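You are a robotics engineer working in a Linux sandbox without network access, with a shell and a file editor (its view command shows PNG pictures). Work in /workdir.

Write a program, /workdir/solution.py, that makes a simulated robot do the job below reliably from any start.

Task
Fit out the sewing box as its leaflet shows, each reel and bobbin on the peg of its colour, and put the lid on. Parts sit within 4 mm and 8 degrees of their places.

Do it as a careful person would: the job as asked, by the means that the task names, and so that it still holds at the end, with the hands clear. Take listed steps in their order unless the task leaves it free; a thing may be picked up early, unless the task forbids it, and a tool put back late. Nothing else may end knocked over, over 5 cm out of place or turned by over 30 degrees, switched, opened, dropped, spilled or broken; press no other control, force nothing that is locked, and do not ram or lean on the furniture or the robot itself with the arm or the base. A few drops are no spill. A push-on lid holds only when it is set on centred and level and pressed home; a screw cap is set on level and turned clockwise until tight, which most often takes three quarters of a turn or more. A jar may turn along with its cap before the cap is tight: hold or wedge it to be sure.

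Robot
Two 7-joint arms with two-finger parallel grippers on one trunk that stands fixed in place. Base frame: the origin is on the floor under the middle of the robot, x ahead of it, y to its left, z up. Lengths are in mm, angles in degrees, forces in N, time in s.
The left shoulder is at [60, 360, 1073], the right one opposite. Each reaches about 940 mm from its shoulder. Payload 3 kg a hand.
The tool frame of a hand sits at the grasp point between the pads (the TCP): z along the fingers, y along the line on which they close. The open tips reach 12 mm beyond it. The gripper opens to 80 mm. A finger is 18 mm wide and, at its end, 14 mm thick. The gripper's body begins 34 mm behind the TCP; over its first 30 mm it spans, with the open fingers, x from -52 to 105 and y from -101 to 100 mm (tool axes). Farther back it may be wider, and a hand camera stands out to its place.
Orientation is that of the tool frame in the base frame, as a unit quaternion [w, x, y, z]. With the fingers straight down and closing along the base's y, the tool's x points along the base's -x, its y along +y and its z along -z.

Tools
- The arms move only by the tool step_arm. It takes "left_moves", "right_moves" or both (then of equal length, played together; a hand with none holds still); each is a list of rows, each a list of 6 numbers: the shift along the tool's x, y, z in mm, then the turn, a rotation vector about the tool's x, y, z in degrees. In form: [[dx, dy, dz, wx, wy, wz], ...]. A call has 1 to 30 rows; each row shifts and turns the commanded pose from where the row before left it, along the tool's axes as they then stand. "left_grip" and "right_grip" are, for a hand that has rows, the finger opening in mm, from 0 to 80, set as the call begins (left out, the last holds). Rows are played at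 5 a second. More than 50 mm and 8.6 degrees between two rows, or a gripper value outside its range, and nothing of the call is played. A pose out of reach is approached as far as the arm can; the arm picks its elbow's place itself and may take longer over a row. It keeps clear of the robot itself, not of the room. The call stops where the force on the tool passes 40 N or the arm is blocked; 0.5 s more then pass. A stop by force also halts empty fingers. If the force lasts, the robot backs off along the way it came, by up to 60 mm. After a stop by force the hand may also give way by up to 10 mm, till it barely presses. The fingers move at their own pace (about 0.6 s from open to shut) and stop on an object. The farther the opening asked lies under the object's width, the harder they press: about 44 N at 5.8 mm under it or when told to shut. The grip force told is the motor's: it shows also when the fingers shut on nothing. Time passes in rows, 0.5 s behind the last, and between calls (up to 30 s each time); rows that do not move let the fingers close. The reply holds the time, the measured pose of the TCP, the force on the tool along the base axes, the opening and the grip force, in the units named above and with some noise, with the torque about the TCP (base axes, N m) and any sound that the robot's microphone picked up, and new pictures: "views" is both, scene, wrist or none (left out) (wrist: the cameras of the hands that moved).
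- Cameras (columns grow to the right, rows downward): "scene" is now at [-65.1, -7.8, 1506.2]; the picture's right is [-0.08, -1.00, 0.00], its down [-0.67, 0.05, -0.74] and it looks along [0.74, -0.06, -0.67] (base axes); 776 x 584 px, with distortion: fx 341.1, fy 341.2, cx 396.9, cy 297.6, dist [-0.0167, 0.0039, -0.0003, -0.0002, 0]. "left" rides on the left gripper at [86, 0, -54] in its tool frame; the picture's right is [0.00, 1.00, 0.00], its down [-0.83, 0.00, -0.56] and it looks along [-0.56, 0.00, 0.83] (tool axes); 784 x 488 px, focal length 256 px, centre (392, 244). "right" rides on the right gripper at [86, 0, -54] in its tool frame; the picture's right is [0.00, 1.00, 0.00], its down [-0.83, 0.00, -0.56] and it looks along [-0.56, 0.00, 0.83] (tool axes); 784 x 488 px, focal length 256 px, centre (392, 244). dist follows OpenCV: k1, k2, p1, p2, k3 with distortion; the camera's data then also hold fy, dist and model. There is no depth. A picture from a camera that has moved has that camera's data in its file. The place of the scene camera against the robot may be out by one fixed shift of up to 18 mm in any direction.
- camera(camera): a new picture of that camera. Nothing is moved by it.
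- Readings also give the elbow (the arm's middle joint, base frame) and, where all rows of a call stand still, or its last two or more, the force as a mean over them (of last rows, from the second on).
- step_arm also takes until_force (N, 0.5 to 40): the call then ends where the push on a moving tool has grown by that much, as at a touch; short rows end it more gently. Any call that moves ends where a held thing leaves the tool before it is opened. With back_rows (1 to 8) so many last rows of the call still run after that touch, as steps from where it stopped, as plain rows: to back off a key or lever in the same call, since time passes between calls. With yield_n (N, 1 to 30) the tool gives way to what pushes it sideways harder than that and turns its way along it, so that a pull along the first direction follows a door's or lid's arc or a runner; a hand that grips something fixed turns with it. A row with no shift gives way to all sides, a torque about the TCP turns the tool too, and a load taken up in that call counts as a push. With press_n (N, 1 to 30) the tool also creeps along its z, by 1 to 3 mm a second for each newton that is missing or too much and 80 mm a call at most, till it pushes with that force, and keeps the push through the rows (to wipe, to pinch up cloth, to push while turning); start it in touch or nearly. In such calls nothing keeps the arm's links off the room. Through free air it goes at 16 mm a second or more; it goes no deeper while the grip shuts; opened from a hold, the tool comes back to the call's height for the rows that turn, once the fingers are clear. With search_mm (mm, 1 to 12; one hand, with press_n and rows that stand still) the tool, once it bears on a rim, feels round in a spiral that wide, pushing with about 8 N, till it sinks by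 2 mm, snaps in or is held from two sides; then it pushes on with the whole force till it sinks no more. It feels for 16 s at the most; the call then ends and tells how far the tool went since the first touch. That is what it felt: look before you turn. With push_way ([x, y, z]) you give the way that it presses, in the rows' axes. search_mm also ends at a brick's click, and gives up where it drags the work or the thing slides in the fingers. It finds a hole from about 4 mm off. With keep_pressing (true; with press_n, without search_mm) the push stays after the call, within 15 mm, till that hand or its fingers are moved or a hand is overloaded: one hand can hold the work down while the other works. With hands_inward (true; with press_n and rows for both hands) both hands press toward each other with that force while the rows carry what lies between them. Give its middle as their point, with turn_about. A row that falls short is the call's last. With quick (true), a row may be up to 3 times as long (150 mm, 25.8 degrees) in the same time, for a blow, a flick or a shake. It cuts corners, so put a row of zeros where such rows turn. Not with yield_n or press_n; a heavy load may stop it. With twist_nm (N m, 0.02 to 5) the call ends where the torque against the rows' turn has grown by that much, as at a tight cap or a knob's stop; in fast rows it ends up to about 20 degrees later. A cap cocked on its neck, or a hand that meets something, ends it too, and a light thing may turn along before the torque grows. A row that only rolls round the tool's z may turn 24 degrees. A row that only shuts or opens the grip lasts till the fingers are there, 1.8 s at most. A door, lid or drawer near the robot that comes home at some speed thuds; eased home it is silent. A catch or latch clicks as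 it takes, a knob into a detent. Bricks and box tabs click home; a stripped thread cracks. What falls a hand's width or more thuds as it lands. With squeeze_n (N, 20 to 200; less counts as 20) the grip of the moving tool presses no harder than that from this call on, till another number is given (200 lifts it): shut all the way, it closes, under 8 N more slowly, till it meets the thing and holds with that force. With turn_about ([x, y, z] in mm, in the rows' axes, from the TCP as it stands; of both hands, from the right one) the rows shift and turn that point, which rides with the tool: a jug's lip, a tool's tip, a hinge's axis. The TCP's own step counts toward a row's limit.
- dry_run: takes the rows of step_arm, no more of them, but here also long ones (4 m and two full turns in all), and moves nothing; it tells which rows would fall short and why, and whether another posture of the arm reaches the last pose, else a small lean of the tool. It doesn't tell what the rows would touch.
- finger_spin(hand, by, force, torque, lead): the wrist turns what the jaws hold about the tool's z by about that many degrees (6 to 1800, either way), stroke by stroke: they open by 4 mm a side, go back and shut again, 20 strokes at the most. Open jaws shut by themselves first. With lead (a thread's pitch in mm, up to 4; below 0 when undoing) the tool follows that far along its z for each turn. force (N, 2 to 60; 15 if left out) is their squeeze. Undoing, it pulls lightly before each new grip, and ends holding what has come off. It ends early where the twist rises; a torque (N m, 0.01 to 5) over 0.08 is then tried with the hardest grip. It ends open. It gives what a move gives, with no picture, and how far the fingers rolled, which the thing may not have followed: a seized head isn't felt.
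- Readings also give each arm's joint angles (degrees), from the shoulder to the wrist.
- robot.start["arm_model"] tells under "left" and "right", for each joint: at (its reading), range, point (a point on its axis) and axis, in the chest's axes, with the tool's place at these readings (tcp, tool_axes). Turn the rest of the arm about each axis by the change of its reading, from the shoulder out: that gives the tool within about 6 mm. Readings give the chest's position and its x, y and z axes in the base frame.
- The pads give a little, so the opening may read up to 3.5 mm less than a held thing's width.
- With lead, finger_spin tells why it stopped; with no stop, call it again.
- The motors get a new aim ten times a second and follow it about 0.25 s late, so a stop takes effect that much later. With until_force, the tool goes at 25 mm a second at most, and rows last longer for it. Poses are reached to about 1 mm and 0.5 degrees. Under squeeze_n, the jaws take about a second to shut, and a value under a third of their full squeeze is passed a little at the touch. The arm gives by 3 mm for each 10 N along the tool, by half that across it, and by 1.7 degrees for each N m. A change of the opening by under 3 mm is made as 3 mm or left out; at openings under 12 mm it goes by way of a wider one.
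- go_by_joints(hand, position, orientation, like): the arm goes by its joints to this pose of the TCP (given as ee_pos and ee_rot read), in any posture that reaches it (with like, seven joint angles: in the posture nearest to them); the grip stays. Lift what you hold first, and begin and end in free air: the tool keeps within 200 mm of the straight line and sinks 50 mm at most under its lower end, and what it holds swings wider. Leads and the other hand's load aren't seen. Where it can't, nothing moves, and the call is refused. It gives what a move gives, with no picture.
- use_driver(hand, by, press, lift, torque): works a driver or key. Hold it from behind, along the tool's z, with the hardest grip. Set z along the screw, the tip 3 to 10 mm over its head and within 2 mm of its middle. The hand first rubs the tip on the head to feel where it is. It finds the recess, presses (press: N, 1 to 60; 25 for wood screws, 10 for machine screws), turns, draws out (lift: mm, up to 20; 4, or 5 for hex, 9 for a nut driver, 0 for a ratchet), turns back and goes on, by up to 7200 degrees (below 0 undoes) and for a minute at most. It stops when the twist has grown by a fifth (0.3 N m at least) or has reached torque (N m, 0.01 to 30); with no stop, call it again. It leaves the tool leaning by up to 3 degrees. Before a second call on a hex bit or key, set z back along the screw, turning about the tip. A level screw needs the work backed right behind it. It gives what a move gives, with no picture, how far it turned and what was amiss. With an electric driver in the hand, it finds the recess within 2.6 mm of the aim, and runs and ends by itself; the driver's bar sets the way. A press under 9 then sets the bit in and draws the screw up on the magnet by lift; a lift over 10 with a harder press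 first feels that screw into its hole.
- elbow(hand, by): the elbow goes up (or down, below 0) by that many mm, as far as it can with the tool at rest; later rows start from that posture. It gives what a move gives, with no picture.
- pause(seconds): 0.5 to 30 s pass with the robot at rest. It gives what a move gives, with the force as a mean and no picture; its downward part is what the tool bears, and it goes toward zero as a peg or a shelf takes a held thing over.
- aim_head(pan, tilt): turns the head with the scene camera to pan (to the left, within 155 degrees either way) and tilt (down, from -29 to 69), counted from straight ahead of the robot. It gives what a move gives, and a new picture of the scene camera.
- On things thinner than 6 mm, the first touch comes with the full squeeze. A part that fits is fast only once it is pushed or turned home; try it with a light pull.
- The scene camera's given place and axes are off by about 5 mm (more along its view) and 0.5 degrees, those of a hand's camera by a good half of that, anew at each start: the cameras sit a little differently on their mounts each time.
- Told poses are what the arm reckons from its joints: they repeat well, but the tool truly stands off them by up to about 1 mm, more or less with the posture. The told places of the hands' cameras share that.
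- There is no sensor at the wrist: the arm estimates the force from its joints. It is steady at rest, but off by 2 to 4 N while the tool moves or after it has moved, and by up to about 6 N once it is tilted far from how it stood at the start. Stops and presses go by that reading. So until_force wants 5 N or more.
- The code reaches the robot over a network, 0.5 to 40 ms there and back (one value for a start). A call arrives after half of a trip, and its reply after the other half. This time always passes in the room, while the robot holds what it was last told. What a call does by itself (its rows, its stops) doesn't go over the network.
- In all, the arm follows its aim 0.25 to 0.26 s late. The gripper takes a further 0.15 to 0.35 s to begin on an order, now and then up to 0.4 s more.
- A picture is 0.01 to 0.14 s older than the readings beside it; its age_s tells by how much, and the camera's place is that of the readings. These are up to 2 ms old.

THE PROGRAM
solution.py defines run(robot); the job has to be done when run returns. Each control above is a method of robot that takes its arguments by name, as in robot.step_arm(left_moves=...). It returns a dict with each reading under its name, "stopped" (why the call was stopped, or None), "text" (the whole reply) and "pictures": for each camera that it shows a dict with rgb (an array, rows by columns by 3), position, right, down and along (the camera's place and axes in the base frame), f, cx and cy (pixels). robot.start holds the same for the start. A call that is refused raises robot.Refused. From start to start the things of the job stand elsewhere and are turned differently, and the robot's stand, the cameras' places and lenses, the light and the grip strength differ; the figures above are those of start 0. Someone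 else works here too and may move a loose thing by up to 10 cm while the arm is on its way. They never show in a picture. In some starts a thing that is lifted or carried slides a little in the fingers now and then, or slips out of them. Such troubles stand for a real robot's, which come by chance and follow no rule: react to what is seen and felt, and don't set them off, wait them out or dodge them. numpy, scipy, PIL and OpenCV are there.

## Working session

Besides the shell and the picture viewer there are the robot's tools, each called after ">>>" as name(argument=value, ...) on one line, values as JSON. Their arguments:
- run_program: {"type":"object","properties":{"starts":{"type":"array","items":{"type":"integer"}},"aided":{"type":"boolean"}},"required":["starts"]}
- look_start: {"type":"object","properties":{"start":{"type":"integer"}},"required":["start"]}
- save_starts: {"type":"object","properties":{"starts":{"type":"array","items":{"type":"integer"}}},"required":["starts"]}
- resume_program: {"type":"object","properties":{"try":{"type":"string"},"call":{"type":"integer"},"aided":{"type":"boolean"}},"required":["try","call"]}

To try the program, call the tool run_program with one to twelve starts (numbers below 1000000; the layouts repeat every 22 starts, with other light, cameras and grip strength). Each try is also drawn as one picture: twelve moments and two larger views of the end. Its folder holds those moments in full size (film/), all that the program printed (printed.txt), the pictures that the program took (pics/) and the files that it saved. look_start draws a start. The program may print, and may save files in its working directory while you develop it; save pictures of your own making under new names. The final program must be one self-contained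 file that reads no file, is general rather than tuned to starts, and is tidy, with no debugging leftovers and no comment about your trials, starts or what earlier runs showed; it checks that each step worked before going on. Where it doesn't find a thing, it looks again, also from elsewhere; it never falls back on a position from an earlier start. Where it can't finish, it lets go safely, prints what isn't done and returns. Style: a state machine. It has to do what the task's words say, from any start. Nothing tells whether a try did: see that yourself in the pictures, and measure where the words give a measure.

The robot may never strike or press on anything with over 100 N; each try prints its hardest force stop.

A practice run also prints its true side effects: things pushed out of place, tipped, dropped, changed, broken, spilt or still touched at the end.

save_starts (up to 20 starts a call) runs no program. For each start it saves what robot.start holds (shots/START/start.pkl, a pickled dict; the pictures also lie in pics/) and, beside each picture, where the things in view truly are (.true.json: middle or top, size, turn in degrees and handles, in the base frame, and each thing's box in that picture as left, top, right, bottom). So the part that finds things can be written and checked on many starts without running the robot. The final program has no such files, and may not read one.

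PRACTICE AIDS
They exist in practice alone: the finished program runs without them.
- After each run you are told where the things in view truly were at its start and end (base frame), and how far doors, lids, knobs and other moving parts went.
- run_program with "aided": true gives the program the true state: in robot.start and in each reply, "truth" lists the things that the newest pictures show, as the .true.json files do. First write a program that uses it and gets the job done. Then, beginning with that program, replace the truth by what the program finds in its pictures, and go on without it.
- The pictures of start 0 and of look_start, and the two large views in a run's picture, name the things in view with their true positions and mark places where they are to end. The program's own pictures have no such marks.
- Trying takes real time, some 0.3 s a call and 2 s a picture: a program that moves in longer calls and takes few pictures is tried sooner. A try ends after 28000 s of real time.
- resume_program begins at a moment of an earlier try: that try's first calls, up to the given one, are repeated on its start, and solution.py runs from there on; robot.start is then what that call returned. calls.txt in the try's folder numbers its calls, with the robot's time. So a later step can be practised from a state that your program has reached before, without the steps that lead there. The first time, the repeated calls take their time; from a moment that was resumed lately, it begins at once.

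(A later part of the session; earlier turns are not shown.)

```bash
cd /workdir; cat src/p3*.py src/p4*.py
```

```text
# ---------------------------------------------------------------- seeing

class View:
    """A picture with the pose of its camera, in colours against the white of the table."""

    def __init__(self, picture, camera, hand):
        self.camera, self.hand, self.memo = camera, hand, {}
        self.focal, self.middle = picture['f'], np.array([picture['cx'], picture['cy']]) - 0.5
        rgb = picture['rgb'].astype(np.float32)
        self.size = np.array(rgb.shape[1::-1])
        rays = self.rays(np.mgrid[:self.size[1]:6, :self.size[0]:6][::-1].reshape(2, -1).T)
        ground = rgb[::6, ::6].reshape(-1, 3)[rays[:, 2] < -0.3]
        white = np.ones(3)
        for tolerance in (0.4, 0.15, 0.08):
            level = ground / white
            plain = ground[np.ptp(level, axis=1) < tolerance * level.mean(1)]
            if len(plain) > 30:
                white = np.median(plain[plain.sum(1) >= np.median(plain.sum(1))], axis=0)
        self.image = rgb / np.maximum(white, 60).astype(np.float32)

    def project(self, points):
        seen = apply(inverse(self.camera), points)
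        depth = np.maximum(seen[..., 2:], 1e-3)
        return seen[..., :2] / depth * self.focal + self.middle

    def rays(self, pixels):
        rays = np.c_[(pixels - self.middle) / self.focal, np.ones(len(pixels))] @ self.camera[:3, :3].T
        return rays / norm(rays)[:, None]

    def shows(self, pixels, border=3):
        return ((pixels > border) & (pixels < self.size - 1 - border)).all(-1)

    def colours(self, pixels, image=None):
        """The picture's values at a two-dimensional array of pixels."""
        grid = np.clip(pixels, -1e4, 1e4).astype(np.float32)
        return cv2.remap(self.image if image is None else image, grid[..., 0], grid[..., 1], cv2.INTER_LINEAR,
                         borderMode=cv2.BORDER_REPLICATE)

    def cast(self, pixels, things):
        """At each pixel the stuff of the foremost solid of the things, its number (-1: the table) and its range."""
        rays, stuff = self.rays(pixels), []
        foremost, reach = np.full(len(rays), -1), np.full(len(rays), np.inf)
        for thing in things:
            eye, local = apply(inverse(thing.pose), self.camera[:3, 3]), rays @ thing.pose[:3, :3]
            for solid in thing.solids:
                if solid.stuff != 'body' and (solid.stuff != 'glass' or thing is things[0]):
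                    t = solid.hit(eye, local)
                    foremost[t < reach] = len(stuff)
                    reach = np.minimum(t, reach)
                    stuff.append(solid.stuff)
        return np.array([*stuff, 'table'])[foremost], foremost, reach

    def beside(self, thing, others):
        return [other for other in (self.hand, *others) if other.name != thing.name]


class Outline:
    """Points on the visible outline of a thing's solids in one view, with the colour step expected across each."""

    def __init__(self, view, thing, others, spacing=3.0):
        self.view = view
        eye = apply(inverse(thing.pose), view.camera[:3, 3])
        points, ways, owners = [], [], []
        for index, solid in enumerate(s for s in thing.solids if s.stuff != 'body'):
            a, b = solid.outline(eye)
            run = np.r_[0, np.cumsum(norm(b - a) * view.focal / np.maximum(norm((a + b) / 2 - eye), 50))]
            at = np.arange(spacing / 2, run[-1], spacing)
            edge = np.searchsorted(run, at) - 1
            points.append(a[edge] + (b - a)[edge] * ((at - run[edge]) / np.diff(run)[edge])[:, None])
            ways.append(np.c_[(b - a)[edge] / norm(b - a)[edge, None], solid.centre - points[-1]])
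            owners.append(np.full(len(at), index))
        points, ways, owners = apply(thing.pose, np.vstack(points)), np.vstack(ways), np.concatenate(owners)
        pixels = view.project(points)
        keep = view.shows(pixels)
        points, ways, owners, pixels = points[keep], ways[keep], owners[keep], pixels[keep]
        along = view.project(points + 0.1 * ways[:, :3] @ thing.pose[:3, :3].T) - pixels
        inward = view.project(points + 0.01 * ways[:, 3:] @ thing.pose[:3, :3].T) - pixels
        normals = along[:, ::-1] * (1, -1) / (norm(along)[:, None] + 1e-12)
        normals *= np.where((normals * inward).sum(1) > 0, -1, 1)[:, None]

        sides = view.cast(np.vstack([pixels - 0.8 * normals, pixels + 0.8 * normals]), [thing, *view.beside(thing, others)])
        stuff, foremost, reach = (side.reshape(2, -1) for side in sides)
        hidden = (foremost[1] > owners.max(initial=0)) & (reach[1] < norm(points - view.camera[:3, 3]) - 5)
        keep = (foremost[0] == owners) & (stuff[0] != stuff[1]) & ~hidden
        self.points, self.pixels, self.normals = points[keep], pixels[keep], normals[keep]
        self.stuff = stuff[:, keep]
        self.gauges = np.array([gauge(*pair) for pair in self.stuff.T]).reshape(-1, 3)

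    def __len__(self):
        return len(self.points)

    def steps(self, offsets):
        """The colour step found at these offsets along each normal, as a share of the expected one."""
        lines = self.pixels[:, None] + offsets[:, None] * self.normals[:, None]
        inner, outer = (self.view.colours(lines + s * self.normals[:, None]) for s in (-1, 1))
        light = (inner + outer).mean((1, 2)) / [np.mean(STUFF[a]) + np.mean(STUFF[b]) for a, b in self.stuff.T]
        jump = (inner - outer) / np.clip(light, 0.6, 1.3)[:, None, None]
        steps = np.einsum('nsc,nc->ns', jump, self.gauges)
        unsigned = (self.stuff[0] == 'finger') & (self.stuff[1] != 'pad')
        steps[unsigned] = norm(jump[unsigned]) / 0.4
        return steps

    def rates(self, motions):
        """How far each point moves along its normal, in pixels, for each of these small motions."""
        return np.array([((self.view.project(apply(T, self.points)) - self.pixels) * self.normals).sum(1)
                         for T in motions]).T


@functools.cache
def gauge(inner, outer):
    """The weights of red, green and blue that best tell two stuffs apart, whatever their shading."""
    a, b = np.array(STUFF[inner]), np.array(STUFF[outer])
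    weights = np.linalg.solve(0.004 * np.eye(3) + 0.04 * (np.outer(a, a) + np.outer(b, b)), a - b)
    return weights / (weights @ (a - b))


STEP = 0.5            # pixels between the samples across an edge
SMALL = 0.01          # the share of a freedom by which its effect is tried


def best_motion(outlines, motions, span):
    """The amounts of the given small motions (each of its own scale) that bring the outlines onto edges.

    Searches about span scales wide, narrowing a cloud of guesses on ever sharper edges, then fits to a
    fraction of a pixel. Gives the amounts and the share of the outline that lies on an edge.
    """
    rates = np.vstack([outline.rates(motions) for outline in outlines]) / SMALL
    reach = int(min(60, 3 + 1.5 * span * np.percentile(norm(rates), 80)) / STEP)
    offsets = np.arange(-reach, reach + 1) * STEP
    steps = np.vstack([outline.steps(offsets) for outline in outlines])
    rows = np.arange(len(steps))
    strength = np.tanh(2 * np.maximum(steps, 0)) ** 2
    amounts, spread = np.zeros(rates.shape[1]), np.eye(rates.shape[1]) * span ** 2
    dice = np.random.default_rng(0)
    for _ in range(8):
        blur = 0.25 * np.median(np.sqrt(np.einsum('ni,ij,nj->n', rates, spread, rates)))
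        if blur < 0.15:
            break
        soft = ndimage.gaussian_filter1d(strength, blur / STEP, axis=1, mode='constant')
        guesses = np.vstack([amounts, dice.multivariate_normal(amounts, spread, 400)])
        some = rows[::len(rows) // 700 + 1]
        index = np.clip(np.rint(guesses @ rates[some].T / STEP).astype(int) + reach, 0, 2 * reach)
        best = guesses[np.argsort(-soft[some, index].sum(1))[:30]]
        amounts, spread = best[:8].mean(0), 0.15 * spread + 0.85 * np.cov(best.T).reshape(spread.shape)
    for window in (2.0, 1.5, 1.0, 1.0):
        expected = rates @ amounts
        peak = np.clip((np.maximum(steps, 0) * np.exp(-0.5 * ((offsets - expected[:, None]) / (1.5 * window)) ** 2))
                       .argmax(1), 2, 2 * reach - 2)
        for _ in range(2):
            peak = np.clip(peak + np.array([steps[rows, peak + k] for k in (-1, 0, 1)]).argmax(0) - 1, 2, 2 * reach - 2)
        low, mid, high = (steps[rows, peak + k] for k in (-2, 0, 2))
        found = offsets[peak] + np.clip(STEP * (high - low) / np.maximum(2 * mid - low - high, 1e-3), -0.5, 0.5)
        weight = strength[rows, peak] / (1 + ((found - expected) / (0.6 * window)) ** 2) ** 2
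        normal = rates.T @ (rates * weight[:, None]) / 4
        amounts = np.linalg.solve(normal + np.eye(len(amounts)), rates.T @ (weight * found) / 4)
    miss = found - rates @ amounts
    return amounts, np.mean((np.abs(miss) < 1.3) & (mid > 0.2))


def fit(thing, views, others, freedoms, span=1.0, pivot=None):
    """Moves the thing within its freedoms (rows of shift and turn) till its outline matches the views.

    Gives the share of the outline that is seen, 0 if too little of it is in view.
    """
    freedoms, support = np.array(freedoms, float), 0.0
    for width in (span, 0.25 * span, 0.0):
        outlines = [o for o in (Outline(view, thing, others) for view in views) if len(o)]
        if sum(map(len, outlines)) < 12:
            return 0.0
        about = thing.place if pivot is None else pivot
        motions = [screw(SMALL * freedom, about) for freedom in freedoms]
        amounts, support = best_motion(outlines, motions, width)
        thing.pose = screw(amounts @ freedoms, about) @ thing.pose
    return support


def presence(thing, views, others, rivals=()):
    """Of the pixels that would differ with the rivals in the thing's stead, the share that shows the thing."""
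    votes = []
    for view in views:
        corners = view.project(thing.corners())
        low, high = np.clip([corners.min(0), corners.max(0)], 0, view.size - 1)
        pixels = np.stack(np.meshgrid(*np.linspace(low, high, 44).T), -1).reshape(-1, 2)
        own, rival = (view.cast(pixels, [*scene, *view.beside(thing, others)])[0] for scene in ([thing], rivals))
        differ = (own != rival) & (own != 'glass') & (rival != 'glass')
        votes += [gauge(a, b) @ (colour - np.add(STUFF[a], STUFF[b]) / 2) > 0
                  for colour, a, b in zip(view.colours(pixels[None])[0, differ], own[differ], rival[differ])]
    return (sum(votes) + 2) / (len(votes) + 4)


# ---------------------------------------------------------------- finding things

CELL, CORNER, CELLS = 2.5, np.array([440.0, -640.0]), (256, 500)


def hue_and_saturation(rgb):
    a, b = (2 * rgb[..., 0] - rgb[..., 1] - rgb[..., 2]) / 6 ** 0.5, (rgb[..., 1] - rgb[..., 2]) / 2 ** 0.5
    return np.degrees(np.arctan2(b, a)), np.hypot(a, b) / (rgb.mean(-1) + 0.02)


def likeness(view, stuff):
    """For each pixel, how well its colour suits the stuff."""
    if stuff not in view.memo:
        if 'hue' not in view.memo:
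            view.memo['hue'] = hue_and_saturation(cv2.GaussianBlur(view.image, (0, 0), 0.7))
        hue, saturation = view.memo['hue']
        own_hue, own_saturation = map(float, hue_and_saturation(np.array(STUFF[stuff])))
        if own_saturation < 0.05:
            misfit = (saturation / 0.08) ** 4 + (np.maximum(0.5 - view.image[..., 1], 0) / 0.08) ** 2
        else:
            misfit = ((wrap(hue - own_hue) / (5 + 1.5 / own_saturation)) ** 2
                      + (np.log(saturation / own_saturation + 1e-3) / 0.4) ** 2)
        view.memo[stuff] = (255 * np.exp(-0.5 * misfit)).astype(np.uint8)
    return view.memo[stuff]


def unhidden(view):
    """The pixels that the hand leaves free."""
    if 'free' not in view.memo:
        free = np.full(view.size[::-1], 255, np.uint8)
        for solid in view.hand.solids:
            if solid.stuff != 'body':
                corners = view.project(apply(view.hand.pose, solid.corners))
                cv2.fillConvexPoly(free, cv2.convexHull(corners.astype(np.int32)), 0)
        free[-20:] = 0
        view.memo['free'] = cv2.erode(free, np.ones((5, 5)))
    return view.memo['free']


def plan_view(views, stuff, height):
    """A map of the level plane at this height: how much the views agree that the stuff is there."""
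    total, weights = np.zeros(CELLS, np.float32), np.zeros(CELLS, np.float32)
    column, row = np.meshgrid(np.arange(CELLS[1], dtype=np.float32), np.arange(CELLS[0], dtype=np.float32))
    for view in views:
        seen = inverse(view.camera)[:3] @ [[0, CELL, CORNER[0]], [CELL, 0, CORNER[1]], [0, 0, height], [0, 0, 1]]
        lens = np.array([[view.focal, 0, view.middle[0]], [0, view.focal, view.middle[1]], [0, 0, 1]])
        like, free = (cv2.warpPerspective(image, lens @ seen, CELLS[::-1], flags=cv2.WARP_INVERSE_MAP + 1)
                      for image in (likeness(view, stuff), unhidden(view)))
        x, y, depth = (float(a) * column + float(b) * row + float(c) for a, b, c in seen)
        weight = (free == 255) * (depth > 20) / (x * x + y * y + depth * depth + 200.0 ** 2)
        total += weight * like
        weights += weight
    return total / np.maximum(weights, 1e-12) / 255


def stencils(thing, rest):
    """Level cuts through the larger solids of a thing at rest: their stuff, their height, and their shape
    less its surround."""
    size = int(max(norm(apply(rest, solid.corners)[:, :2]).max() for solid in thing.solids) / CELL) + 8
    grid = np.mgrid[-size:size + 1, -size:size + 1].transpose(1, 2, 0) * CELL + 0.01
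    layers = {}
    for solid in thing.solids:
        heights = apply(rest, solid.corners)[:, 2]
        for share in (0.2, 0.8) if np.ptp(heights) > 9 else (0.8,):
            level = heights.min() + share * np.ptp(heights)
            cut = solid.distance(apply(inverse(rest), np.dstack([grid, np.full(grid.shape[:2], level)]))) < 0
            if solid.stuff in thing.marks and cut.sum() * CELL ** 2 > 100:
                key = (solid.stuff, round(level / 3) * 3)
                layers[key] = layers.get(key, False) | cut
    for (stuff, level), mask in layers.items():
        mask = mask.astype(np.uint8)
        ring = cv2.dilate(mask, np.ones((9, 9))) - cv2.dilate(mask, np.ones((3, 3)))
        yield stuff, level, (mask / mask.sum() - ring / ring.sum()).astype(np.float32)


def guesses(thing, views, rest):
    """The poses where the colours suit the thing as it rests on a level surface, each with how well they do."""
    on_end = thing.round and abs(rest[2, 2]) > 0.99
    yaws = [0] if on_end else np.arange(0, 360 if thing.sided else 180, min(600 / thing.size.max(), 15))
    best, best_yaw = np.full(CELLS, -1.0, np.float32), np.zeros(CELLS)
    layers = [(plan_view(views, stuff, level), stencil) for stuff, level, stencil in stencils(thing, rest)]
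    for yaw in yaws:
        score = 0
        for plan, stencil in layers:
            middle = (len(stencil) - 1) / 2
            stencil = cv2.warpAffine(stencil, cv2.getRotationMatrix2D((middle, middle), float(yaw), 1), stencil.shape)
            score += cv2.filter2D(plan, -1, stencil, borderType=cv2.BORDER_CONSTANT) / len(layers)
        best_yaw[score > best] = yaw
        best = np.maximum(best, score)
    peaks = np.argwhere((best == cv2.dilate(best, np.ones((9, 9)))) & (best > 0.08))
    peaks = peaks[np.argsort(-best[tuple(peaks.T)])[:30]]
    return [(best[tuple(peak)], pose(*(CORNER + CELL * peak), 0, best_yaw[tuple(peak)]) @ rest) for peak in peaks]


def gap(points, things):
    """The least distance from the points to the things' solids; below 0 inside them."""
    least = np.inf
    for thing in things:
        local = apply(inverse(thing.pose), points)
        for solid in thing.solids:
            near = local[norm(local - solid.centre) < solid.radius + min(max(least, 0), 40)]
            if len(near):
                least = min(least, solid.distance(near).min())
    return least


def overlaps(thing, others):
    core = np.array([solid.centre + 0.5 * (corner - solid.centre) for solid in thing.solids for corner in solid.corners])
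    return gap(apply(thing.pose, core), [other for other in others if other is not thing]) < 0.5


def nearest_views(views, point, count=4):
    def free(view):
        pixel = view.project(point)
        return view.shows(pixel, 8) and unhidden(view)[int(pixel[1]), int(pixel[0])]
    return sorted(filter(free, views), key=lambda view: norm(view.camera[:3, 3] - point))[:count]


def borne(thing, others, table):
    """Tells whether the table or one of the others is just under the thing."""
    points = apply(pose(z=-2) @ thing.pose, thing.skin)
    lowest = points[:, 2].min()
    return lowest < table + 2 or gap(points[points[:, 2] < lowest + 3], others) < 1


def right_way_round(thing, views, others):
    """Of the poses in which the thing takes up the same room, the one that the views bear out."""
    best = thing
    for axis in thing.pose[:3, :3].T:
        rival = thing.at(screw([0, 0, 0, *180 * axis], thing.place) @ thing.pose)
        if not thing.upright or rival.upright and not thing.round:
            fit(rival, views, others, rival.freedoms(0.7))
            if presence(rival, views, others, [best]) > 0.55:
                best = rival
    return best.pose


def search(thing, views, others, table, levels=(0,), turns=(0,)):
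    """Looks in all of the views for the thing, lying at one of these turns on one of these levels over the table.

    Gives how well it is seen at the best place, from 0 to 1, and its pose there.
    """
    rests = [thing.rest(turn, table + level) for level in levels for turn in turns]
    hunches = sorted((guess for rest in rests for guess in guesses(thing, views, rest)), key=first)[::-1]
    trials = (thing.at(at) for _, at in hunches)
    best = (0.0, thing)
    for count, trial in enumerate(t for t in trials if not overlaps(t, others) and borne(t, others, table)):
        if count >= len(turns) * (3 if best[0] > 0.7 else 10):
            break
        near = nearest_views(views, trial.place)
        score = (fit(trial, near, others, trial.freedoms(5)) + presence(trial, near, others)) / 2 - 0.03 * (not trial.upright)
        if score > best[0] and not overlaps(trial, others):
            best = (score, trial)
    score, trial = best
    return score, right_way_round(trial, nearest_views(views, trial.place), others) if score else None


def tab_heading(tape, views):
    """The turn about the tape measure's axis from where its tab is thought to be to where it is seen."""
    turns = np.arange(-180, 180, 2)
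    outward = -np.c_[np.cos(np.radians(turns)), np.sin(np.radians(turns)), np.zeros(len(turns))]
    points = apply(tape.pose, 26.5 * outward[:, None] + [(0, 0, z) for z in (8, 10, 12)])
    total, weights = np.zeros(len(turns)), np.full(len(turns), 0.05)
    for view in views:
        pixels, toward = view.project(points), view.camera[:3, 3] - points[:, 1]
        facing = (toward * (outward @ tape.pose[:3, :3].T)).sum(1) / norm(toward)
        weight = np.maximum(facing - 0.3, 0) * (view.colours(pixels, unhidden(view)).min(1) == 255) * view.shows(pixels[:, 1])
        total += weight * np.clip(1 - hue_and_saturation(view.colours(pixels))[1] / 0.4, 0, 1).mean(1)
        weights += weight
    grey = ndimage.gaussian_filter1d(total / weights, 3, mode='wrap')
    return turns[grey.argmax()] if grey.max() > 0.25 else 0
```

```bash
cd /workdir; cat src/p5*.py src/p6*.py
```

```text
# ---------------------------------------------------------------- the arms

DOWN = np.diag([-1.0, 1.0, -1.0, 1.0])
STILL = [0.0] * 6
REACH = 716.0
POSTURE = [0.0, 15.0, 0.0, 120.0, 0.0, 55.0, 0.0]


def tool_pose(point, yaw, tilt):
    """The fingers point down and lean by the tilt toward the heading yaw; a positive tilt lowers the camera."""
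    return pose(*point, yaw) @ screw([0, 0, 0, 0, -tilt, 0]) @ DOWN


def angles_of(tools):
    """The yaw and the tilt of tool poses."""
    across, way = tools[..., :3, 1], tools[..., :3, 2]
    return (np.degrees(np.arctan2(-across[..., 0], across[..., 1])),
            np.degrees(np.arctan2(way[..., 0] * across[..., 1] - way[..., 1] * across[..., 0], -way[..., 2])))


def raised(T, height):
    return pose(z=height) @ T


def camera_pose(picture):
    T = np.eye(4)
    T[:3, :3] = Rotation.from_matrix(np.array([picture['right'], picture['down'], picture['along']]).T).as_matrix()
    T[:3, 3] = picture['position']
    return T


class Hindered(Exception):
    """Something has stopped the arm on its way."""


class Arm:
    """An arm with its camera. In the offering poses its fingers lie level, one over the other."""

    def __init__(self, robot, side):
        self.robot, self.side, self.sign = robot, side, 1 if side == 'left' else -1
        self.shoulder = np.array([60.0, 360.0 * self.sign, 1073.0])
        self.home = tool_pose((650, 430 * self.sign, 1020), 0, 0)
        self.offers = [pose(620, 0, 1000, -57 * self.sign) @ screw([0, 0, 0, 0, 90, 0]) @ pose(yaw=s) for s in (90, -90)]
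        self.read(robot.start)
        self.aim = self.pose.copy()
        self.mount = self.told_mount = inverse(self.pose) @ camera_pose(robot.start['pictures'][side])

    def read(self, reply):
        self.pose = pose(*reply[self.side + '_ee_pos'])
        self.pose[:3, :3] = Rotation.from_quat(np.roll(reply[self.side + '_ee_rot'], -1)).as_matrix()
        self.opening, self.joints = reply[self.side + '_opening'], reply[self.side + '_joint angles']
        self.stopped, self.short = reply.get('stopped'), 'out of reach' in reply['text']

    def stretch(self, tools):
        """How far from the shoulder the wrist has to go."""
        way = tools[..., :3, 2]
        wrist = tools[..., :3, 3] - 207 * way - self.shoulder
        along = (wrist * way).sum(-1)
        return np.hypot(along, np.sqrt(norm(wrist) ** 2 - along ** 2) - 88)

    def bearing(self, points):
        offset = points - self.shoulder
        return np.degrees(np.arctan2(offset[..., 1], offset[..., 0]))

    def twist(self, tools):
        """How far the last joint has to stand from the middle of its range."""
        return wrap(angles_of(tools)[0] - self.bearing(tools[..., :3, 3]) + 45 * self.sign)

    def strain(self, tools):
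        """The cost of holding these poses; infinite where the arm cannot."""
        stretch, twist = self.stretch(tools), np.abs(self.twist(tools))
        return np.where((stretch < REACH) & (twist < 145), np.maximum(stretch - 695, 0) ** 2 / 70 + twist / 200, np.inf)

    def drawn_in(self, tool, stretch=REACH - 8):
        """The pose moved toward the shoulder as far as it takes to need no more than this stretch."""
        while self.stretch(tool) > stretch:
            tool = pose(*0.005 * (self.shoulder - tool[:3, 3])[:2]) @ tool
        return tool

    def path(self, goal):
        """Poses from here to the goal that stay within reach and turn the wrist the way it can go."""
        ends = np.array([self.pose, goal])
        points, tilts, twists = ends[:, :3, 3], angles_of(ends)[1], self.twist(ends)
        count = int(max(norm(points[1] - points[0]) / 20, np.ptp(tilts) / 5, np.ptp(twists) / 5)) + 1
        poses = []
        for share in np.arange(1, count) / count:
            point, tilt, twist = (a + share * (b - a) for a, b in (points, tilts, twists))
            tool = tool_pose(point, twist + self.bearing(point) - 45 * self.sign, tilt)
            poses.append(self.drawn_in(tool, max(REACH - 8, *self.stretch(ends))))
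        return np.array([self.pose, *poses, goal])

    def step(self, rows, opening=None, **options):
        options[self.side + '_moves'] = rows
        if opening is not None:
            options[self.side + '_grip'] = float(np.clip(opening, 0, 80))
        reply = self.robot.step_arm(**options)
        self.read(reply)
        for row in rows:
            self.aim = self.aim @ screw(row)
        miss = inverse(self.aim) @ self.pose
        trust = 1.0 if self.stopped or self.short else 0.25
        self.aim = self.aim @ screw(trust * np.r_[miss[:3, 3], rotation_of(miss)])
        return reply

    def follow(self, poses, stride=25.0, **options):
        """Goes through the poses in straight lines. Tells whether nothing stopped the arm."""
        rows, at = [], self.aim
        for goal in poses:
            turn, shift = rotation_of(inverse(at) @ goal), goal[:3, 3] - at[:3, 3]
            count = int(max(norm(shift) / stride, norm(turn) / 7)) + 1
            for k in range(count):
                axes = (at @ screw([0, 0, 0, *(turn * k / count)]))[:3, :3]
                rows.append((np.r_[shift @ axes, turn] / count).tolist())
            at = goal
        rows.append(STILL)
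        for first in range(0, len(rows), 30):
            self.step(rows[first:first + 30], **options)
            if self.stopped:
                return False
        if self.short and norm(self.pose[:3, 3] - at[:3, 3]) > 3:
            raise Hindered
        return True

    def swing(self, goal):
        """Goes by the joints to the goal, in a posture far from their limits. Tells whether it got there."""
        orientation = np.roll(Rotation.from_matrix(goal[:3, :3]).as_quat(), 1)
        with contextlib.suppress(self.robot.Refused):
            self.read(self.robot.go_by_joints(hand=self.side, position=goal[:3, 3].tolist(),
                                              orientation=orientation.tolist(), like=POSTURE))
            self.aim = self.pose.copy()
        return norm(self.pose[:3, 3] - goal[:3, 3]) < 5

    def hand(self, name='hand'):
        return Thing(name, hand_solids(round(self.opening)), self.pose.copy())

    def grip(self, opening, **options):
        self.step([STILL] * 6, opening, **options)

    def look(self):
        picture = self.step([STILL], views='wrist')['pictures'][self.side]
        self.pose[:3, :3] = camera_pose(picture)[:3, :3] @ self.told_mount[:3, :3].T
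        return View(picture, self.pose @ self.mount, self.hand())

    def calibrate(self, views):
        """Finds how the camera sits on the hand from the open fingers in its views, and corrects these."""
        hand = Thing('hand', hand_solids(80), pose(z=5000))
        copies = [copy.copy(view) for view in views]
        for view in copies:
            view.camera, view.hand = hand.pose @ self.mount, hand
        if fit(hand, copies, [], np.diag([3, 3, 3, 0.2, 0.2, 0.2]), 1.5, copies[0].camera[:3, 3]) > 0.3:
            self.mount = inverse(hand.pose) @ copies[0].camera
        for view in views:
            view.camera = view.hand.pose @ self.mount


# ---------------------------------------------------------------- choosing grips

ANYHOW, ALONG = tuple(range(0, 360, 10)), (90, -90)


@dataclasses.dataclass
class Step:
    """A step of the leaflet: where the part belongs and how it may be held."""
    receiver: str
    seat: np.ndarray          # the part's pose on the receiver
    entry: float              # how far over its seat the part meets the receiver
    fall: float               # how far over its seat it may be let go
    width: float              # between the fingers
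    heights: tuple            # of the grip over the part's foot, the best first
    symmetry: int = 10        # the least turn that leaves the part as it was
    headings: tuple = (0,)    # of the hand on the part
    offsets: tuple = (0,)     # of the grip along the part
    lead: tuple = ()          # the way in, as shifts and turns from the seat in the receiver's axes
    loose: bool = False       # nothing holds it in its place
    soft: bool = False
    press: float = 0.0        # the force that sends it home
    lying: np.ndarray = None  # for a grip on the part just as it lies: its pose on the level at the origin

    def holds(self, part):
        """The tool poses in the part's frame, and what each costs. A toppled part may be taken from any side."""
        sides, heights, tilts = (0,), self.heights, range(-45, 31, 5)
        if not part.upright and self.lying is None:
            sides, tilts = (0, -4.5, 4.5, -7, 7, -9.5, 9.5), range(-180, 180, 5)
            if part.round:
                heights = sorted(np.arange(4, part.size[2] - 2, 4), key=lambda z: abs(z - 0.65 * part.size[2]))
        spots = list(itertools.product(sides, self.offsets, heights, self.headings))
        costs = [0.5 * abs(x) + 0.08 * abs(y) + 0.3 * abs(z - heights[0]) for x, y, z, _ in spots]
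        frames = np.array([pose(0, y, z, yaw) @ pose(x) for x, y, z, yaw in spots])
        holds = frames[:, None] @ np.array([tool_pose((0, 0, 0), 0, tilt) for tilt in tilts])
        if self.lying is not None:
            holds = inverse(self.lying) @ holds
        return holds.reshape(-1, 4, 4), np.repeat(costs, len(tilts))

    def variants(self, T):
        return np.array([T @ pose(yaw=yaw) for yaw in range(0, 360, self.symmetry)])


def leaflet():
    """The steps in their order. A close fit is led in with one end low and clear, then drawn up to that wall."""
    depth = LIP_TOP - FLOOR
    divider_lead = ((2, 0, 30), (2, 0, 24), (-0.7, 0, 24), (-0.7, 0, 7))
    rack_lead = ((-3, 2.5, 33, 1.5), (-3, 2.5, 26.5, 1.5), (0.6, -1.2, 26.5, 1.5), (0.6, -1.2, 20, 1.5), (0, 0, 16))
    lid_lead = ((3.5, 3.5, 11, -1, 1.7), (3.5, 3.5, 5.7, -1, 1.7), (-1.5, -1.5, 5.7, -1, 1.7), (-1, -1, 2))
    steps = {'long divider': Step('box', pose(CROSS_X, 0, FLOOR), depth, 0, 5, (22, 25), 180, ALONG,
                                  tuple(range(-90, 91, 15)))}
    for name, y in (('first short divider', GROOVE_Y), ('second short divider', -GROOVE_Y)):
        steps[name] = Step('box', pose(-19.7, y, FLOOR, 90), depth, 0, 5, (22, 25), 360, ALONG,
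                           (-20, -10, 0, 10, 20), divider_lead)
    steps['rack'] = Step('box', pose(RACK_X, 0, FLOOR), depth, 0, 16, (53, 57), 360, ANYHOW, lead=rack_lead)
    for colour, y in PEGS.items():
        steps[colour + ' reel'] = Step('rack', pose(0, y, BOARD), 52, 28, 24, (28, 32, 36))
    for colour, y in PEGS.items():
        steps[colour + ' bobbin'] = Step('rack', pose(0, y, BOARD + 36), 16, 7.5, 19.5, (14, 15.5, 17))
    steps['needle case'] = Step('rack', pose(0, -POST_Y, BOARD - SOCKET), SOCKET, 3.5, 16, (42, 47, 52))
    steps['thimble'] = Step('rack', pose(0, POST_Y, 28), 13, 9, 18, (15, 17, 19))
    steps['pincushion'] = Step('box', pose(-26.5, 77, FLOOR), depth, 20, 53, (28, 31), loose=True, soft=True)
    steps['tape measure'] = Step('box', pose(-26.5, 0, FLOOR), depth, 20, 52, (24, 21), 360, ANYHOW, loose=True)
    steps['button tin'] = Step('box', pose(-26.5, -77, FLOOR), depth, 20, 54, (29, 26), loose=True)
    steps['lid'] = Step('box', pose(0, 0, WALL_TOP), 5, 0, 23, (71, 74), 360, ANYHOW, lead=lid_lead, press=20)
    return steps


def edge_grip(divider, headings, offsets):
    """The way to take a divider that lies flat by its edges."""
    lying = divider.rest(-90 * np.sign(divider.pose[2, 0]), 0)
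    return Step('', None, 0, 0, 22, (13.7, 14.7, 15.7), 360, headings, offsets, lying=lying)


def fingertips(part):
    """The way to set the fingertips on top of a part, to drag it along."""
    lying = pose(*-part.place[:2], -part.corners()[:, 2].max()) @ part.pose
    return Step('', None, 0, 0, 0, (16, 19), 360, ANYHOW, lying=lying)


MAP = tuple(int(cells * CELL) for cells in CELLS)
MARGINS = {2: 9.0, 4: 2.5, 7: 0.0}      # room around the hand, and what it costs to have no more
SLACKS = (10, 5)                        # how much wider than a part the fingers open


@functools.cache
def hand_skin(opening):
    """Points on the hand in the tool frame, its body taken a little larger than it is."""
    points = np.vstack([solid.skin(4.0) for solid in hand_solids(opening)[:-1]])
    points[points[:, 2] < -30, 2] += 3
    return thinned(points, 3.0)


def paint(heights, corners, value):
    outline = cv2.convexHull(np.rint((corners[:, 1::-1] - CORNER[::-1]) * 16).astype(np.int32))
    cv2.fillConvexPoly(heights, outline, value, shift=4)


def ground_map(corners, table):
    """A map, in cells of 1 mm, of the height that the hand keeps to: the table among the job's things, higher
    around them, where other things may lie, and a steep bank behind them, where the leaflet stands."""
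    outside = np.ones(MAP, np.uint8)
    paint(outside, corners, 0)
    bank = 2.5 * (cv2.distanceTransform(outside, cv2.DIST_L2, 5) - 32)
    behind = np.minimum.accumulate(outside, axis=0) == 0
    behind[:int(np.percentile(corners[:, 0], 90) - CORNER[0])] = False
    return (table + 1.5 + np.clip(bank, 0, np.where(behind, 250, 30))).astype(np.float32)


def relief(things, ground, margin):
    """A map of the height that just clears the ground and all things within the margin."""
    heights = np.zeros_like(ground)
    hulls = [apply(thing.pose, solid.corners) for thing in things for solid in thing.solids]
    for corners in sorted(hulls, key=lambda corners: corners[:, 2].max()):
        paint(heights, corners, float(corners[:, 2].max() + 3.5))
    return np.maximum(ground, cv2.dilate(heights, cv2.getStructuringElement(cv2.MORPH_ELLIPSE, (2 * margin + 1,) * 2)))


def rise_needed(heights, tools, points):
    """How much higher than each of the tool poses the points ride clear of a relief."""
    rises, points = np.zeros(len(tools)), np.c_[points, np.ones(len(points))].T.astype(np.float32)
    for first in range(0, len(tools), 200):
        x, y, z = (pose(*-CORNER) @ tools[first:first + 200])[:, :3].astype(np.float32).transpose(1, 0, 2) @ points
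        rises[first:first + 200] = (cv2.remap(heights, y, x, cv2.INTER_NEAREST, None, cv2.BORDER_REPLICATE) - z).max(1)
    return rises


def rate_poses(tools, arms, reliefs, points, fall=0.0):
    """For tool poses reached from above: the cost for each arm, and how far short of each the hand has to stop."""
    flat = tools.reshape(-1, 4, 4)
    roll = np.abs(flat[:, 2, 1])
    strains = np.array([arm.strain(flat) for arm in arms]) + ((angles_of(flat)[1] + 8) / 31) ** 2 + 30 * roll
    costs, rises = np.full(len(flat), np.inf), np.zeros(len(flat))
    left = np.flatnonzero(np.isfinite(strains.min(0)) & (roll < 0.2) & (flat[:, 2, 2] < -0.33))
    left = left[rise_needed(reliefs[min(reliefs)], flat[left], points[::19]) <= fall]
    for margin, heights in reliefs.items():
        rise = np.maximum(rise_needed(heights, flat[left], points), 0)
        left, rise = left[rise <= fall], rise[rise <= fall]
        cost = MARGINS[margin] + 0.25 * rise
        better = cost < costs[left]
        costs[left[better]], rises[left[better]] = cost[better], rise[better]
    return (strains + costs).reshape(len(arms), *tools.shape[:-2]), rises.reshape(tools.shape[:-2])


@dataclasses.dataclass
class Plan:
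    cost: float
    arm: Arm
    start: np.ndarray         # the part's pose now and where it is to go, each turned to suit the grip
    goal: np.ndarray
    hold: np.ndarray          # the tool's pose in the part's frame
    opening: int
    fall: float


def plan_move(part, step, goal, fall, others, arms, ground):
    """The cheapest way to take the part and set it at the goal with a hand clear of all else, or None."""
    holds, hold_costs = step.holds(part)
    starts, goals = step.variants(part.pose), step.variants(goal)
    reliefs = {margin: relief(others, ground, margin) for margin in MARGINS}
    own = relief([part], ground, 0)
    around = {margin: np.maximum(heights, own) for margin, heights in reliefs.items()}
    for opening in (round(step.width + slack) for slack in SLACKS):
        pick_costs, _ = rate_poses(starts[:, None] @ holds, arms, around, hand_skin(opening))
        usable = np.flatnonzero(np.isfinite(pick_costs.min((0, 1))))
        place_costs, rises = rate_poses(goals[:, None] @ holds[usable], arms, reliefs, hand_skin(opening), fall)
        totals = pick_costs[..., usable].min(1) + place_costs.min(1) + hold_costs[usable]
        if np.isfinite(totals.min(initial=np.inf)):
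            arm, k = np.unravel_index(totals.argmin(), totals.shape)
            start, end = pick_costs[arm, :, usable[k]].argmin(), place_costs[arm, :, k].argmin()
            return Plan(totals[arm, k], arms[arm], starts[start], goals[end], holds[usable[k]], opening, rises[end, k])
    return None


def free_spots(part, rest, others, ground, wish):
    """Poses for the part, lying as the rest tells, on bare table: those with room and near the wished place first."""
    points = thinned(apply(rest, part.skin) * (1, 1, 0), 4.0) + (0, 0, ground.min())
    spots = np.array([pose(*(wish[:2] + way)) for way in itertools.product(range(-60, 121, 10), range(-250, 251, 10))])
    costs = np.full(len(spots), np.inf)
    edge = cv2.dilate(ground, np.ones((61, 61)))
    for margin, cost in ((6, 200), (15, 100), (35, 0)):
        costs[rise_needed(relief(others, edge, margin), spots, points) < 1] = cost
    costs += norm(spots[:, :2, 3] - wish[:2])
    while np.isfinite(costs.min()):
        spot = spots[costs.argmin()]
        yield spot @ rest
        costs[norm(spots[:, :2, 3] - spot[:2, 3]) < 40] = np.inf


def roomier(part, others, ground):
    """Poses to which the part can be dragged in a straight line to gain room, the best first."""
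    points = thinned(apply(part.pose, part.skin) * (1, 1, 0), 2.0)
    free = relief(others, ground, 0) < part.corners()[:, 2].min() + 6
    room = cv2.distanceTransform(free.astype(np.uint8), cv2.DIST_L2, 5)
    drags = []
    for heading in range(0, 360, 15):
        shifts = np.array([pose(*apply(pose(yaw=heading), (length, 0, 0))) for length in range(0, 61, 4)])
        rooms = np.minimum(-rise_needed(-room, shifts, points), 30)
        for count, (shift, before, after) in enumerate(zip(shifts[1:], rooms, rooms[1:])):
            if after < min(before, 3) or count > 2 and after == 0:
                break
            if after > rooms[0] + 3:
                drags.append((0.5 * count - after, shift @ part.pose))
    return [goal for _, goal in sorted(drags, key=first)[:5]]
```

```bash
cd /workdir; sed -n 1,330p src/p7*.py
```

```text
# ---------------------------------------------------------------- the job

TABLE_GUESS = 740.0
SURVEY = ((645, 280, 965, 0), (765, 330, 925, 0), (700, 340, 925, -45), (703, 68, 925, -15))
SECOND_SURVEY = ((620, 130, 940, 30), (760, 180, 900, -10), (680, 450, 920, 15), (560, 200, 900, -20))
CLOSE_SURVEY = ((-20, 70, -25), (40, 0, 0), (-20, -70, 25))
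SEARCH_ORDER = ('box', 'lid', 'rack', 'holder', 'button tin', 'tape measure', 'pincushion', 'needle case',
                *(colour + ' reel' for colour in PEGS), 'thimble', *(colour + ' bobbin' for colour in PEGS))
SEEN = 0.42           # the share of its outline that shows a thing to be where it is expected
FOUND = 0.56          # how well a thing has to be seen where it is not expected
SEATED = 3.3          # how far a part may be from its place
CENTRED = 2.1         # how far a loose part may be from it without being moved again
LEVELS = (FLOOR, FLOOR + BOARD, WALL_TOP, LIP_TOP)
DRAW_LIMIT = 42.0     # how far the box may be drawn toward the robot
NUDGES = ((0, 0), (1, 0), (-1, 0), (0, 1), (0, -1))
TRIES = 10


class Slipped(Exception):
    """The part has left the fingers."""


class Job:
    """The state machine: each state is a method that gives the next state."""

    def __init__(self, robot):
        self.arms = [Arm(robot, 'left'), Arm(robot, 'right')]
        self.models = {name: Thing(name, solids) for name, solids in catalogue().items()}
        self.steps = leaflet()
        self.things, self.fitted, self.lifted, self.tries = {}, [], set(), collections.Counter()
        self.table, self.ground = TABLE_GUESS, np.full(MAP, TABLE_GUESS + 80, np.float32)
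        self.box_start = self.extent = None
        self.arm = self.part = self.step = self.plan = self.receiver = self.seat = None
        self.hold = self.sight = self.held_shape = self.offered = None
        self.levels = []

    # ------------------------------------------------------------ what is where

    def others(self, *things):
        names = [thing.name for thing in things]
        return [thing for name, thing in self.things.items() if name not in names]

    def assembly(self):
        return [self.things[name] for name in ('box', *self.fitted)]

    def next_step(self):
        return next((name for name in self.steps if name not in self.fitted), None)

    def due(self, part):
        """Tells whether the part can have got to its place."""
        return part.name == self.next_step() and part.name in self.lifted

    def seat_of(self, part):
        step = self.steps[part.name]
        return self.things[step.receiver].pose @ step.seat

    def map_ground(self):
        corners = np.vstack([thing.corners() for thing in self.others()])
        self.extent = corners if self.extent is None else np.vstack([self.extent, corners])
        self.ground = ground_map(self.extent, self.table)

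    def room_to_draw(self):
        """How far the box can still be drawn toward the robot, and the thing that it then comes up to."""
        box, loose = self.things['box'], self.others(*self.assembly())
        left = int(DRAW_LIMIT - norm((box.place - self.box_start)[:2]))
        for distance in range(left):
            points = apply(pose(-distance - 1) @ box.pose, box.skin)
            points = points[points[:, 0] < points[:, 0].min() + 15]
            for thing in loose:
                if gap(points, [thing]) < 6:
                    return distance, thing
        return max(left, 0), None

    def plan_fitting(self, part):
        step = self.steps[part.name]
        return plan_move(part, step, self.seat_of(part), step.fall, self.others(part), self.arms, self.ground)

    def plan_taking(self, part, giver):
        """How the other hand can take the part from the giver's and fit it."""
        takers = [arm for arm in self.arms if arm.side != giver.name]
        return plan_move(part, self.steps[part.name], self.seat_of(part), 0, self.others(part, giver) + [giver],
                         takers, self.ground)

    def spots_for(self, part, turn, yaw, count):
        """Free places in front of the box for the part, turned over and round by these angles."""
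        drawn_box = self.things['box'].at(self.things['box'].pose.copy())
        drawn_box.pose[0, 3] = self.box_start[0] - DRAW_LIMIT
        spots = free_spots(part, pose(yaw=yaw) @ part.rest(turn, self.table), self.others(part) + [drawn_box],
                           self.ground, apply(drawn_box.pose, (-130, 0, 0)))
        return list(itertools.islice(spots, count))

    def moves(self, part, step, goals):
        plans = (plan_move(part, step, goal, 0, self.others(part), self.arms, self.ground) for goal in goals)
        return ((part, step, plan) for plan in plans if plan)

    def set_asides(self, part):
        return self.moves(part, self.steps[part.name], self.spots_for(part, 0, yaw_of(part.pose), 4))

    def turnovers(self, part):
        """The moves in which one hand holds a flat divider up on its edge for the other, the best first."""
        end, moves = min(part.size[1] / 2 - 9, 40), []
        for arm, heading, offset in itertools.product(self.arms, ALONG, (end, -end)):
            step = edge_grip(part, (heading,), (offset,))
            plan = plan_move(part, step, part.pose, 0, self.others(part), [arm], self.ground)
            if plan:
                offer = max(arm.offers, key=lambda tool: (tool @ inverse(plan.hold))[2, 2])
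                plan.goal = offer @ inverse(plan.hold)
                taking = self.plan_taking(part.at(plan.goal), Thing(arm.side, hand_solids(22), offer))
                if taking:
                    moves.append((plan.cost + taking.cost, (part, step, plan)))
        return [move for _, move in sorted(moves, key=first)]

    def relays(self, part):
        """Moves to places on the table from where the part is nearer to being fitted: upright, else on its side."""
        step = self.steps[part.name]
        if part.name in SLOTS and not part.upright:
            turn, end = -90 * np.sign(part.pose[2, 0]), int(min(part.size[1] / 2 - 9, 70))
            spots = (spot for yaw in (0, 180, 90, -90) for spot in self.spots_for(part, turn, yaw, 2))
            yield from self.turnovers(part)
            yield from self.moves(part, edge_grip(part, ALONG, tuple(range(-end, end + 1, 7))),
                                  (spot for spot in spots if self.turnovers(part.at(spot))))
            return
        spots = self.spots_for(part, 0, yaw_of(part.pose), 4)
        yield from self.moves(part, step, (spot for spot in spots if self.plan_fitting(part.at(spot))))
        if not part.upright:
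            spots = (spot for yaw in range(0, 360, 45) for spot in self.spots_for(part, 90, yaw, 2))
            upright = self.spots_for(part, 0, 0, 1)
            yield from self.moves(part, step, (spot for spot in spots if any(self.moves(part.at(spot), step, upright))
                                               or self.plan_fitting(part.at(spot))))

    def remedies(self, part):
        """Moves that may help where no one grip takes the part to its place, each as thing, step and plan."""
        step, seat, blocker = self.steps[part.name], self.seat_of(part), self.room_to_draw()[1]
        loose = [thing for thing in self.others(part, *self.assembly())
                 if thing.name in self.steps and not self.tries[thing.name, part.name]]
        if step.loose and part.upright and norm(part.pose[:3, 3] - seat[:3, 3]) < 20:
            turn = yaw_of(seat @ inverse(part.pose)) * (step.symmetry == 360)
            goal = screw([*(seat - part.pose)[:2, 3], 0, 0, 0, turn], part.pose[:3, 3]) @ part.pose
            yield from self.moves(part, fingertips(part), [goal])
        if part.name in SLOTS and part.upright and blocker in loose:
            yield from self.set_asides(blocker)
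        yield from self.relays(part)
        if part.upright and blocker in loose:
            yield from self.set_asides(blocker)
        yield from self.moves(part, fingertips(part), roomier(part, self.others(part), self.ground))
        for thing in sorted(loose, key=lambda thing: norm(thing.place - part.place)):
            if norm(thing.place - part.place) < 120 and thing.name not in SLOTS:
                yield from self.set_asides(thing)

    # ------------------------------------------------------------ moving

    def holding(self):
        return 0.6 * self.step.width - 1 < self.arm.opening < self.step.width + 4

    def mind_part(self):
        if self.hold is not None:
            self.part.pose = self.arm.pose @ inverse(self.hold)
            if not self.holding():
                raise Slipped

    def move(self, *poses, **options):
        """Tells whether nothing stopped the arm."""
        free = self.arm.follow(poses, **options)
        self.mind_part()
        return free

    def use(self, arm):
        """Sends the arm last used home, if another is to work or if its shoulder has wound up."""
        if self.arm and (self.arm is not arm or max(abs(self.arm.joints[0]), abs(self.arm.joints[2])) > 100):
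            self.travel(self.arm.home, 80)
            self.arm.swing(self.arm.home)
        self.arm = arm

    def travel(self, goal, opening=None):
        """Goes up, over whatever stands in the way, and down to the goal."""
        arm = self.arm
        path, points = arm.path(goal), hand_skin(round(max(arm.opening, opening or 0)))
        if self.hold is None:
            heights = relief(self.others(), np.maximum(self.ground, self.table + 40), 15) + 15
        else:
            heights = relief(self.others(self.part), self.ground, 15) + 10
            points = np.vstack([points, apply(inverse(self.hold), thinned(self.part.skin, 5))])
        levels = ndimage.maximum_filter1d(path[:, 2, 3] + rise_needed(heights, path, points), 5)
        levels = np.minimum(np.maximum.accumulate(levels), np.maximum.accumulate(levels[::-1])[::-1])
        path[:, 2, 3] = np.maximum(path[:, 2, 3], levels)
        if not ((path[0, 2, 3] < arm.pose[2, 3] + 1 or self.move(path[0], stride=15))
                and self.move(*path[1:], opening=opening)
                and (path[-1, 2, 3] < goal[2, 3] + 1 or self.move(goal, until_force=12))):
            raise Hindered

    def tool_at(self, x, y, z, roll=0, pitch=0):
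        """The tool pose that holds the part this far from where it is to go, in the receiver's axes."""
        base, seat = (self.receiver.pose, self.seat) if self.receiver else (np.eye(4), self.plan.goal)
        return base @ screw([x, y, z, roll, pitch, 0], seat[:3, 3]) @ seat @ self.hold

    def entry(self):
        return self.step.entry if self.receiver else 8.0

    # ------------------------------------------------------------ looking

    def look(self):
        view = self.arm.look()
        self.mind_part()
        return view

    def look_around(self, arm, viewpoints):
        self.use(arm)
        views = []
        for x, y, z, yaw in viewpoints:
            self.travel(arm.drawn_in(tool_pose((x, y * arm.sign, z), yaw * arm.sign, 0)), 80)
            views.append(self.look())
        return views

    def place(self, thing, at):
        """Takes note of where a thing is, and with a part of the box of all that is in it."""
        change = at @ inverse(thing.pose)
        for moved in self.assembly() if thing in self.assembly() else [thing]:
            moved.pose = change @ moved.pose

    def locate(self, thing, views, shift, rise=0.0):
        """Corrects where a thing is, looking wider if it matches poorly. Tells whether it is seen."""
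        drift = self.things['box'].pose[2, 3] - self.table if thing in self.assembly() else 0
        near, far = (thing.at(raised(thing.pose, -drift)) for _ in range(2))
        best = (fit(near, views, self.others(), thing.freedoms(shift, rise)), near)
        if best[0] < 0.65:
            best = max(best, (fit(far, views, self.others(), thing.freedoms(5, rise)) - 0.08, far), key=first)
        seen = best[0] > SEEN and presence(best[1], views, self.others()) > 0.4
        if seen:
            self.place(thing, best[1].pose)
        if seen and thing.name == 'box':
            self.levels.append(thing.pose[2, 3])
            self.table = np.median(self.levels)
        return seen

    def locate_box(self, thing, views):
        """Locates the box or the rack in it, however far the box has been moved. Tells whether it is seen."""
        box = self.things['box']
        if self.locate(thing, views, 2, 1) or presence(thing, views, self.others()) > 0.6:
            return True
        score, at = search(box, views, self.others(*self.assembly()), self.table)
        if score > FOUND:
            self.place(box, at @ pose(yaw=180 * (abs(yaw_of(inverse(at) @ box.pose)) > 90)))
        return score > FOUND

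    def sits(self, part, views):
        """Tells whether the part is seen at its place. The lid hides the box, but is only down if it is on."""
        step = self.steps[part.name]
        if not step.press:
            self.locate(self.things[step.receiver], views, 1, 1)
        trial = part.at(self.seat_of(part))
        seated = trial.place
        support = fit(trial, views, self.others(), part.freedoms(1.5, 1.5, min(120 / part.size.max(), 2)))
        if support < 0.35 or presence(trial, views, self.others()) < 0.58:
            return False
        if step.press:
            return trial.pose[2, 3] < self.table + step.seat[2, 3] + 1.9
        if step.loose and self.tries[part.name] < 3 and norm((trial.place - seated)[:2]) > CENTRED:
            return False
        return norm(trial.place - seated) < SEATED and lean_of(trial.pose) < 6

    def enter(self, name, at, views):
        """Takes note of a thing that has been found."""
        known = self.things.get(name)
        thing = self.things[name] = self.models[name].at(at)
        near = nearest_views(views, thing.place)
        if name == 'box':
            fit(thing, near, [], thing.freedoms(2, 4))
            self.table = thing.pose[2, 3]
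        elif name == 'lid' and abs(yaw_of(at)) > 90:
            thing.pose = at @ pose(yaw=180)
        elif name == 'tape measure':
            thing.pose = at @ pose(yaw=yaw_of(inverse(at) @ known.pose) if known else 0)
            thing.pose = thing.pose @ pose(yaw=tab_heading(thing, near))
        elif name == 'holder':
            thing.solids = holder_solids(False)
            for divider, x in SLOTS.items():
                self.things[divider] = self.models[divider].at(at @ pose(x, 0, SLOT_FLOOR))

    def find_all(self, views):
        """Searches the views for all things, standing on the table. Gives the names of those that are not found."""
        self.things = {}
        for name in SEARCH_ORDER:
            score, at = search(self.models[name], views, self.others(), self.table)
            if score > FOUND:
                self.enter(name, at, views)
        return [name for name in SEARCH_ORDER if name not in self.things]

    def find_again(self, name, views):
        """Searches the views for a part, lying any way on the table or in the box, or caught over its place."""
        part, others = self.things[name], self.others(self.things[name])
        best = search(part, views, others, self.table, turns=part.turns)
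        if best[0] < 0.75:
            best = max(best, search(part, views, others, self.table, LEVELS, part.turns), key=first)
        if best[0] < 0.75:
            caught = [raised(self.seat_of(part), height) for height in np.linspace(0, self.steps[name].entry, 5)]
            for at in [at for at in (best[1], part.pose, *caught) if at is not None]:
                trial = part.at(at)
                near = nearest_views(views, trial.place)
                support = fit(trial, near, others, part.freedoms(4, 4, min(500 / part.size.max(), 12)), 1.5)
                best = max(best, ((support + presence(trial, near, others)) / 2 - 0.08, trial.pose), key=first)
        if best[0] > FOUND:
            self.enter(name, best[1], views)
        return best[0] > FOUND

    def sight_in_hand(self, view, start, scale=1.0):
        """Fits the held part to the view, beginning at this pose. Gives the share of its outline that is seen,
        and its pose in the tool frame."""
        tool, across, trial = self.arm.pose, self.arm.pose[:3, 1], self.held_shape.at(start)
        along, spin = np.cross(across, (0, 0, 1)), 0.0 if trial.round and trial.upright else 0.5
        freedoms = np.array([(0, 0, 1.5, 0, 0, 0), (*0.4 * along, 0, 0, 0), (*0.3 * across, 0, 0, 0),
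                             (0, 0, 0, *1.5 * across), (0, 0, 0, *0.4 * along), (0, 0, 0, 0, 0, spin)])
        return fit(trial, [view], self.others(), scale * freedoms, 1.5, tool[:3, 3]), inverse(tool) @ trial.pose

    def follow_slide(self, view):
        """Takes note of how the part has moved between the fingers, if it clearly has."""
        tool, (support, before) = self.arm.pose, self.sight
        unmoved = self.sight_in_hand(view, tool @ before, 0.05)[0]
        if unmoved < 0.85 * support:
            swing = min(1500 / norm(self.part.corners() - tool[:3, 3]).max(), 20)
            slides = [screw([0, 0, -sink, *angle * tool[:3, 1]], tool[:3, 3])
                      for sink in (0, 4, 8) for angle in np.linspace(-swing, swing, 7)]
            best = max((self.sight_in_hand(view, slide @ tool @ before) for slide in slides), key=first)
            if best[0] > max(unmoved + 0.15, 0.6 * support):
                self.hold, self.sight = self.hold @ before @ inverse(best[1]), best
                self.mind_part()

    # ------------------------------------------------------------ states
```

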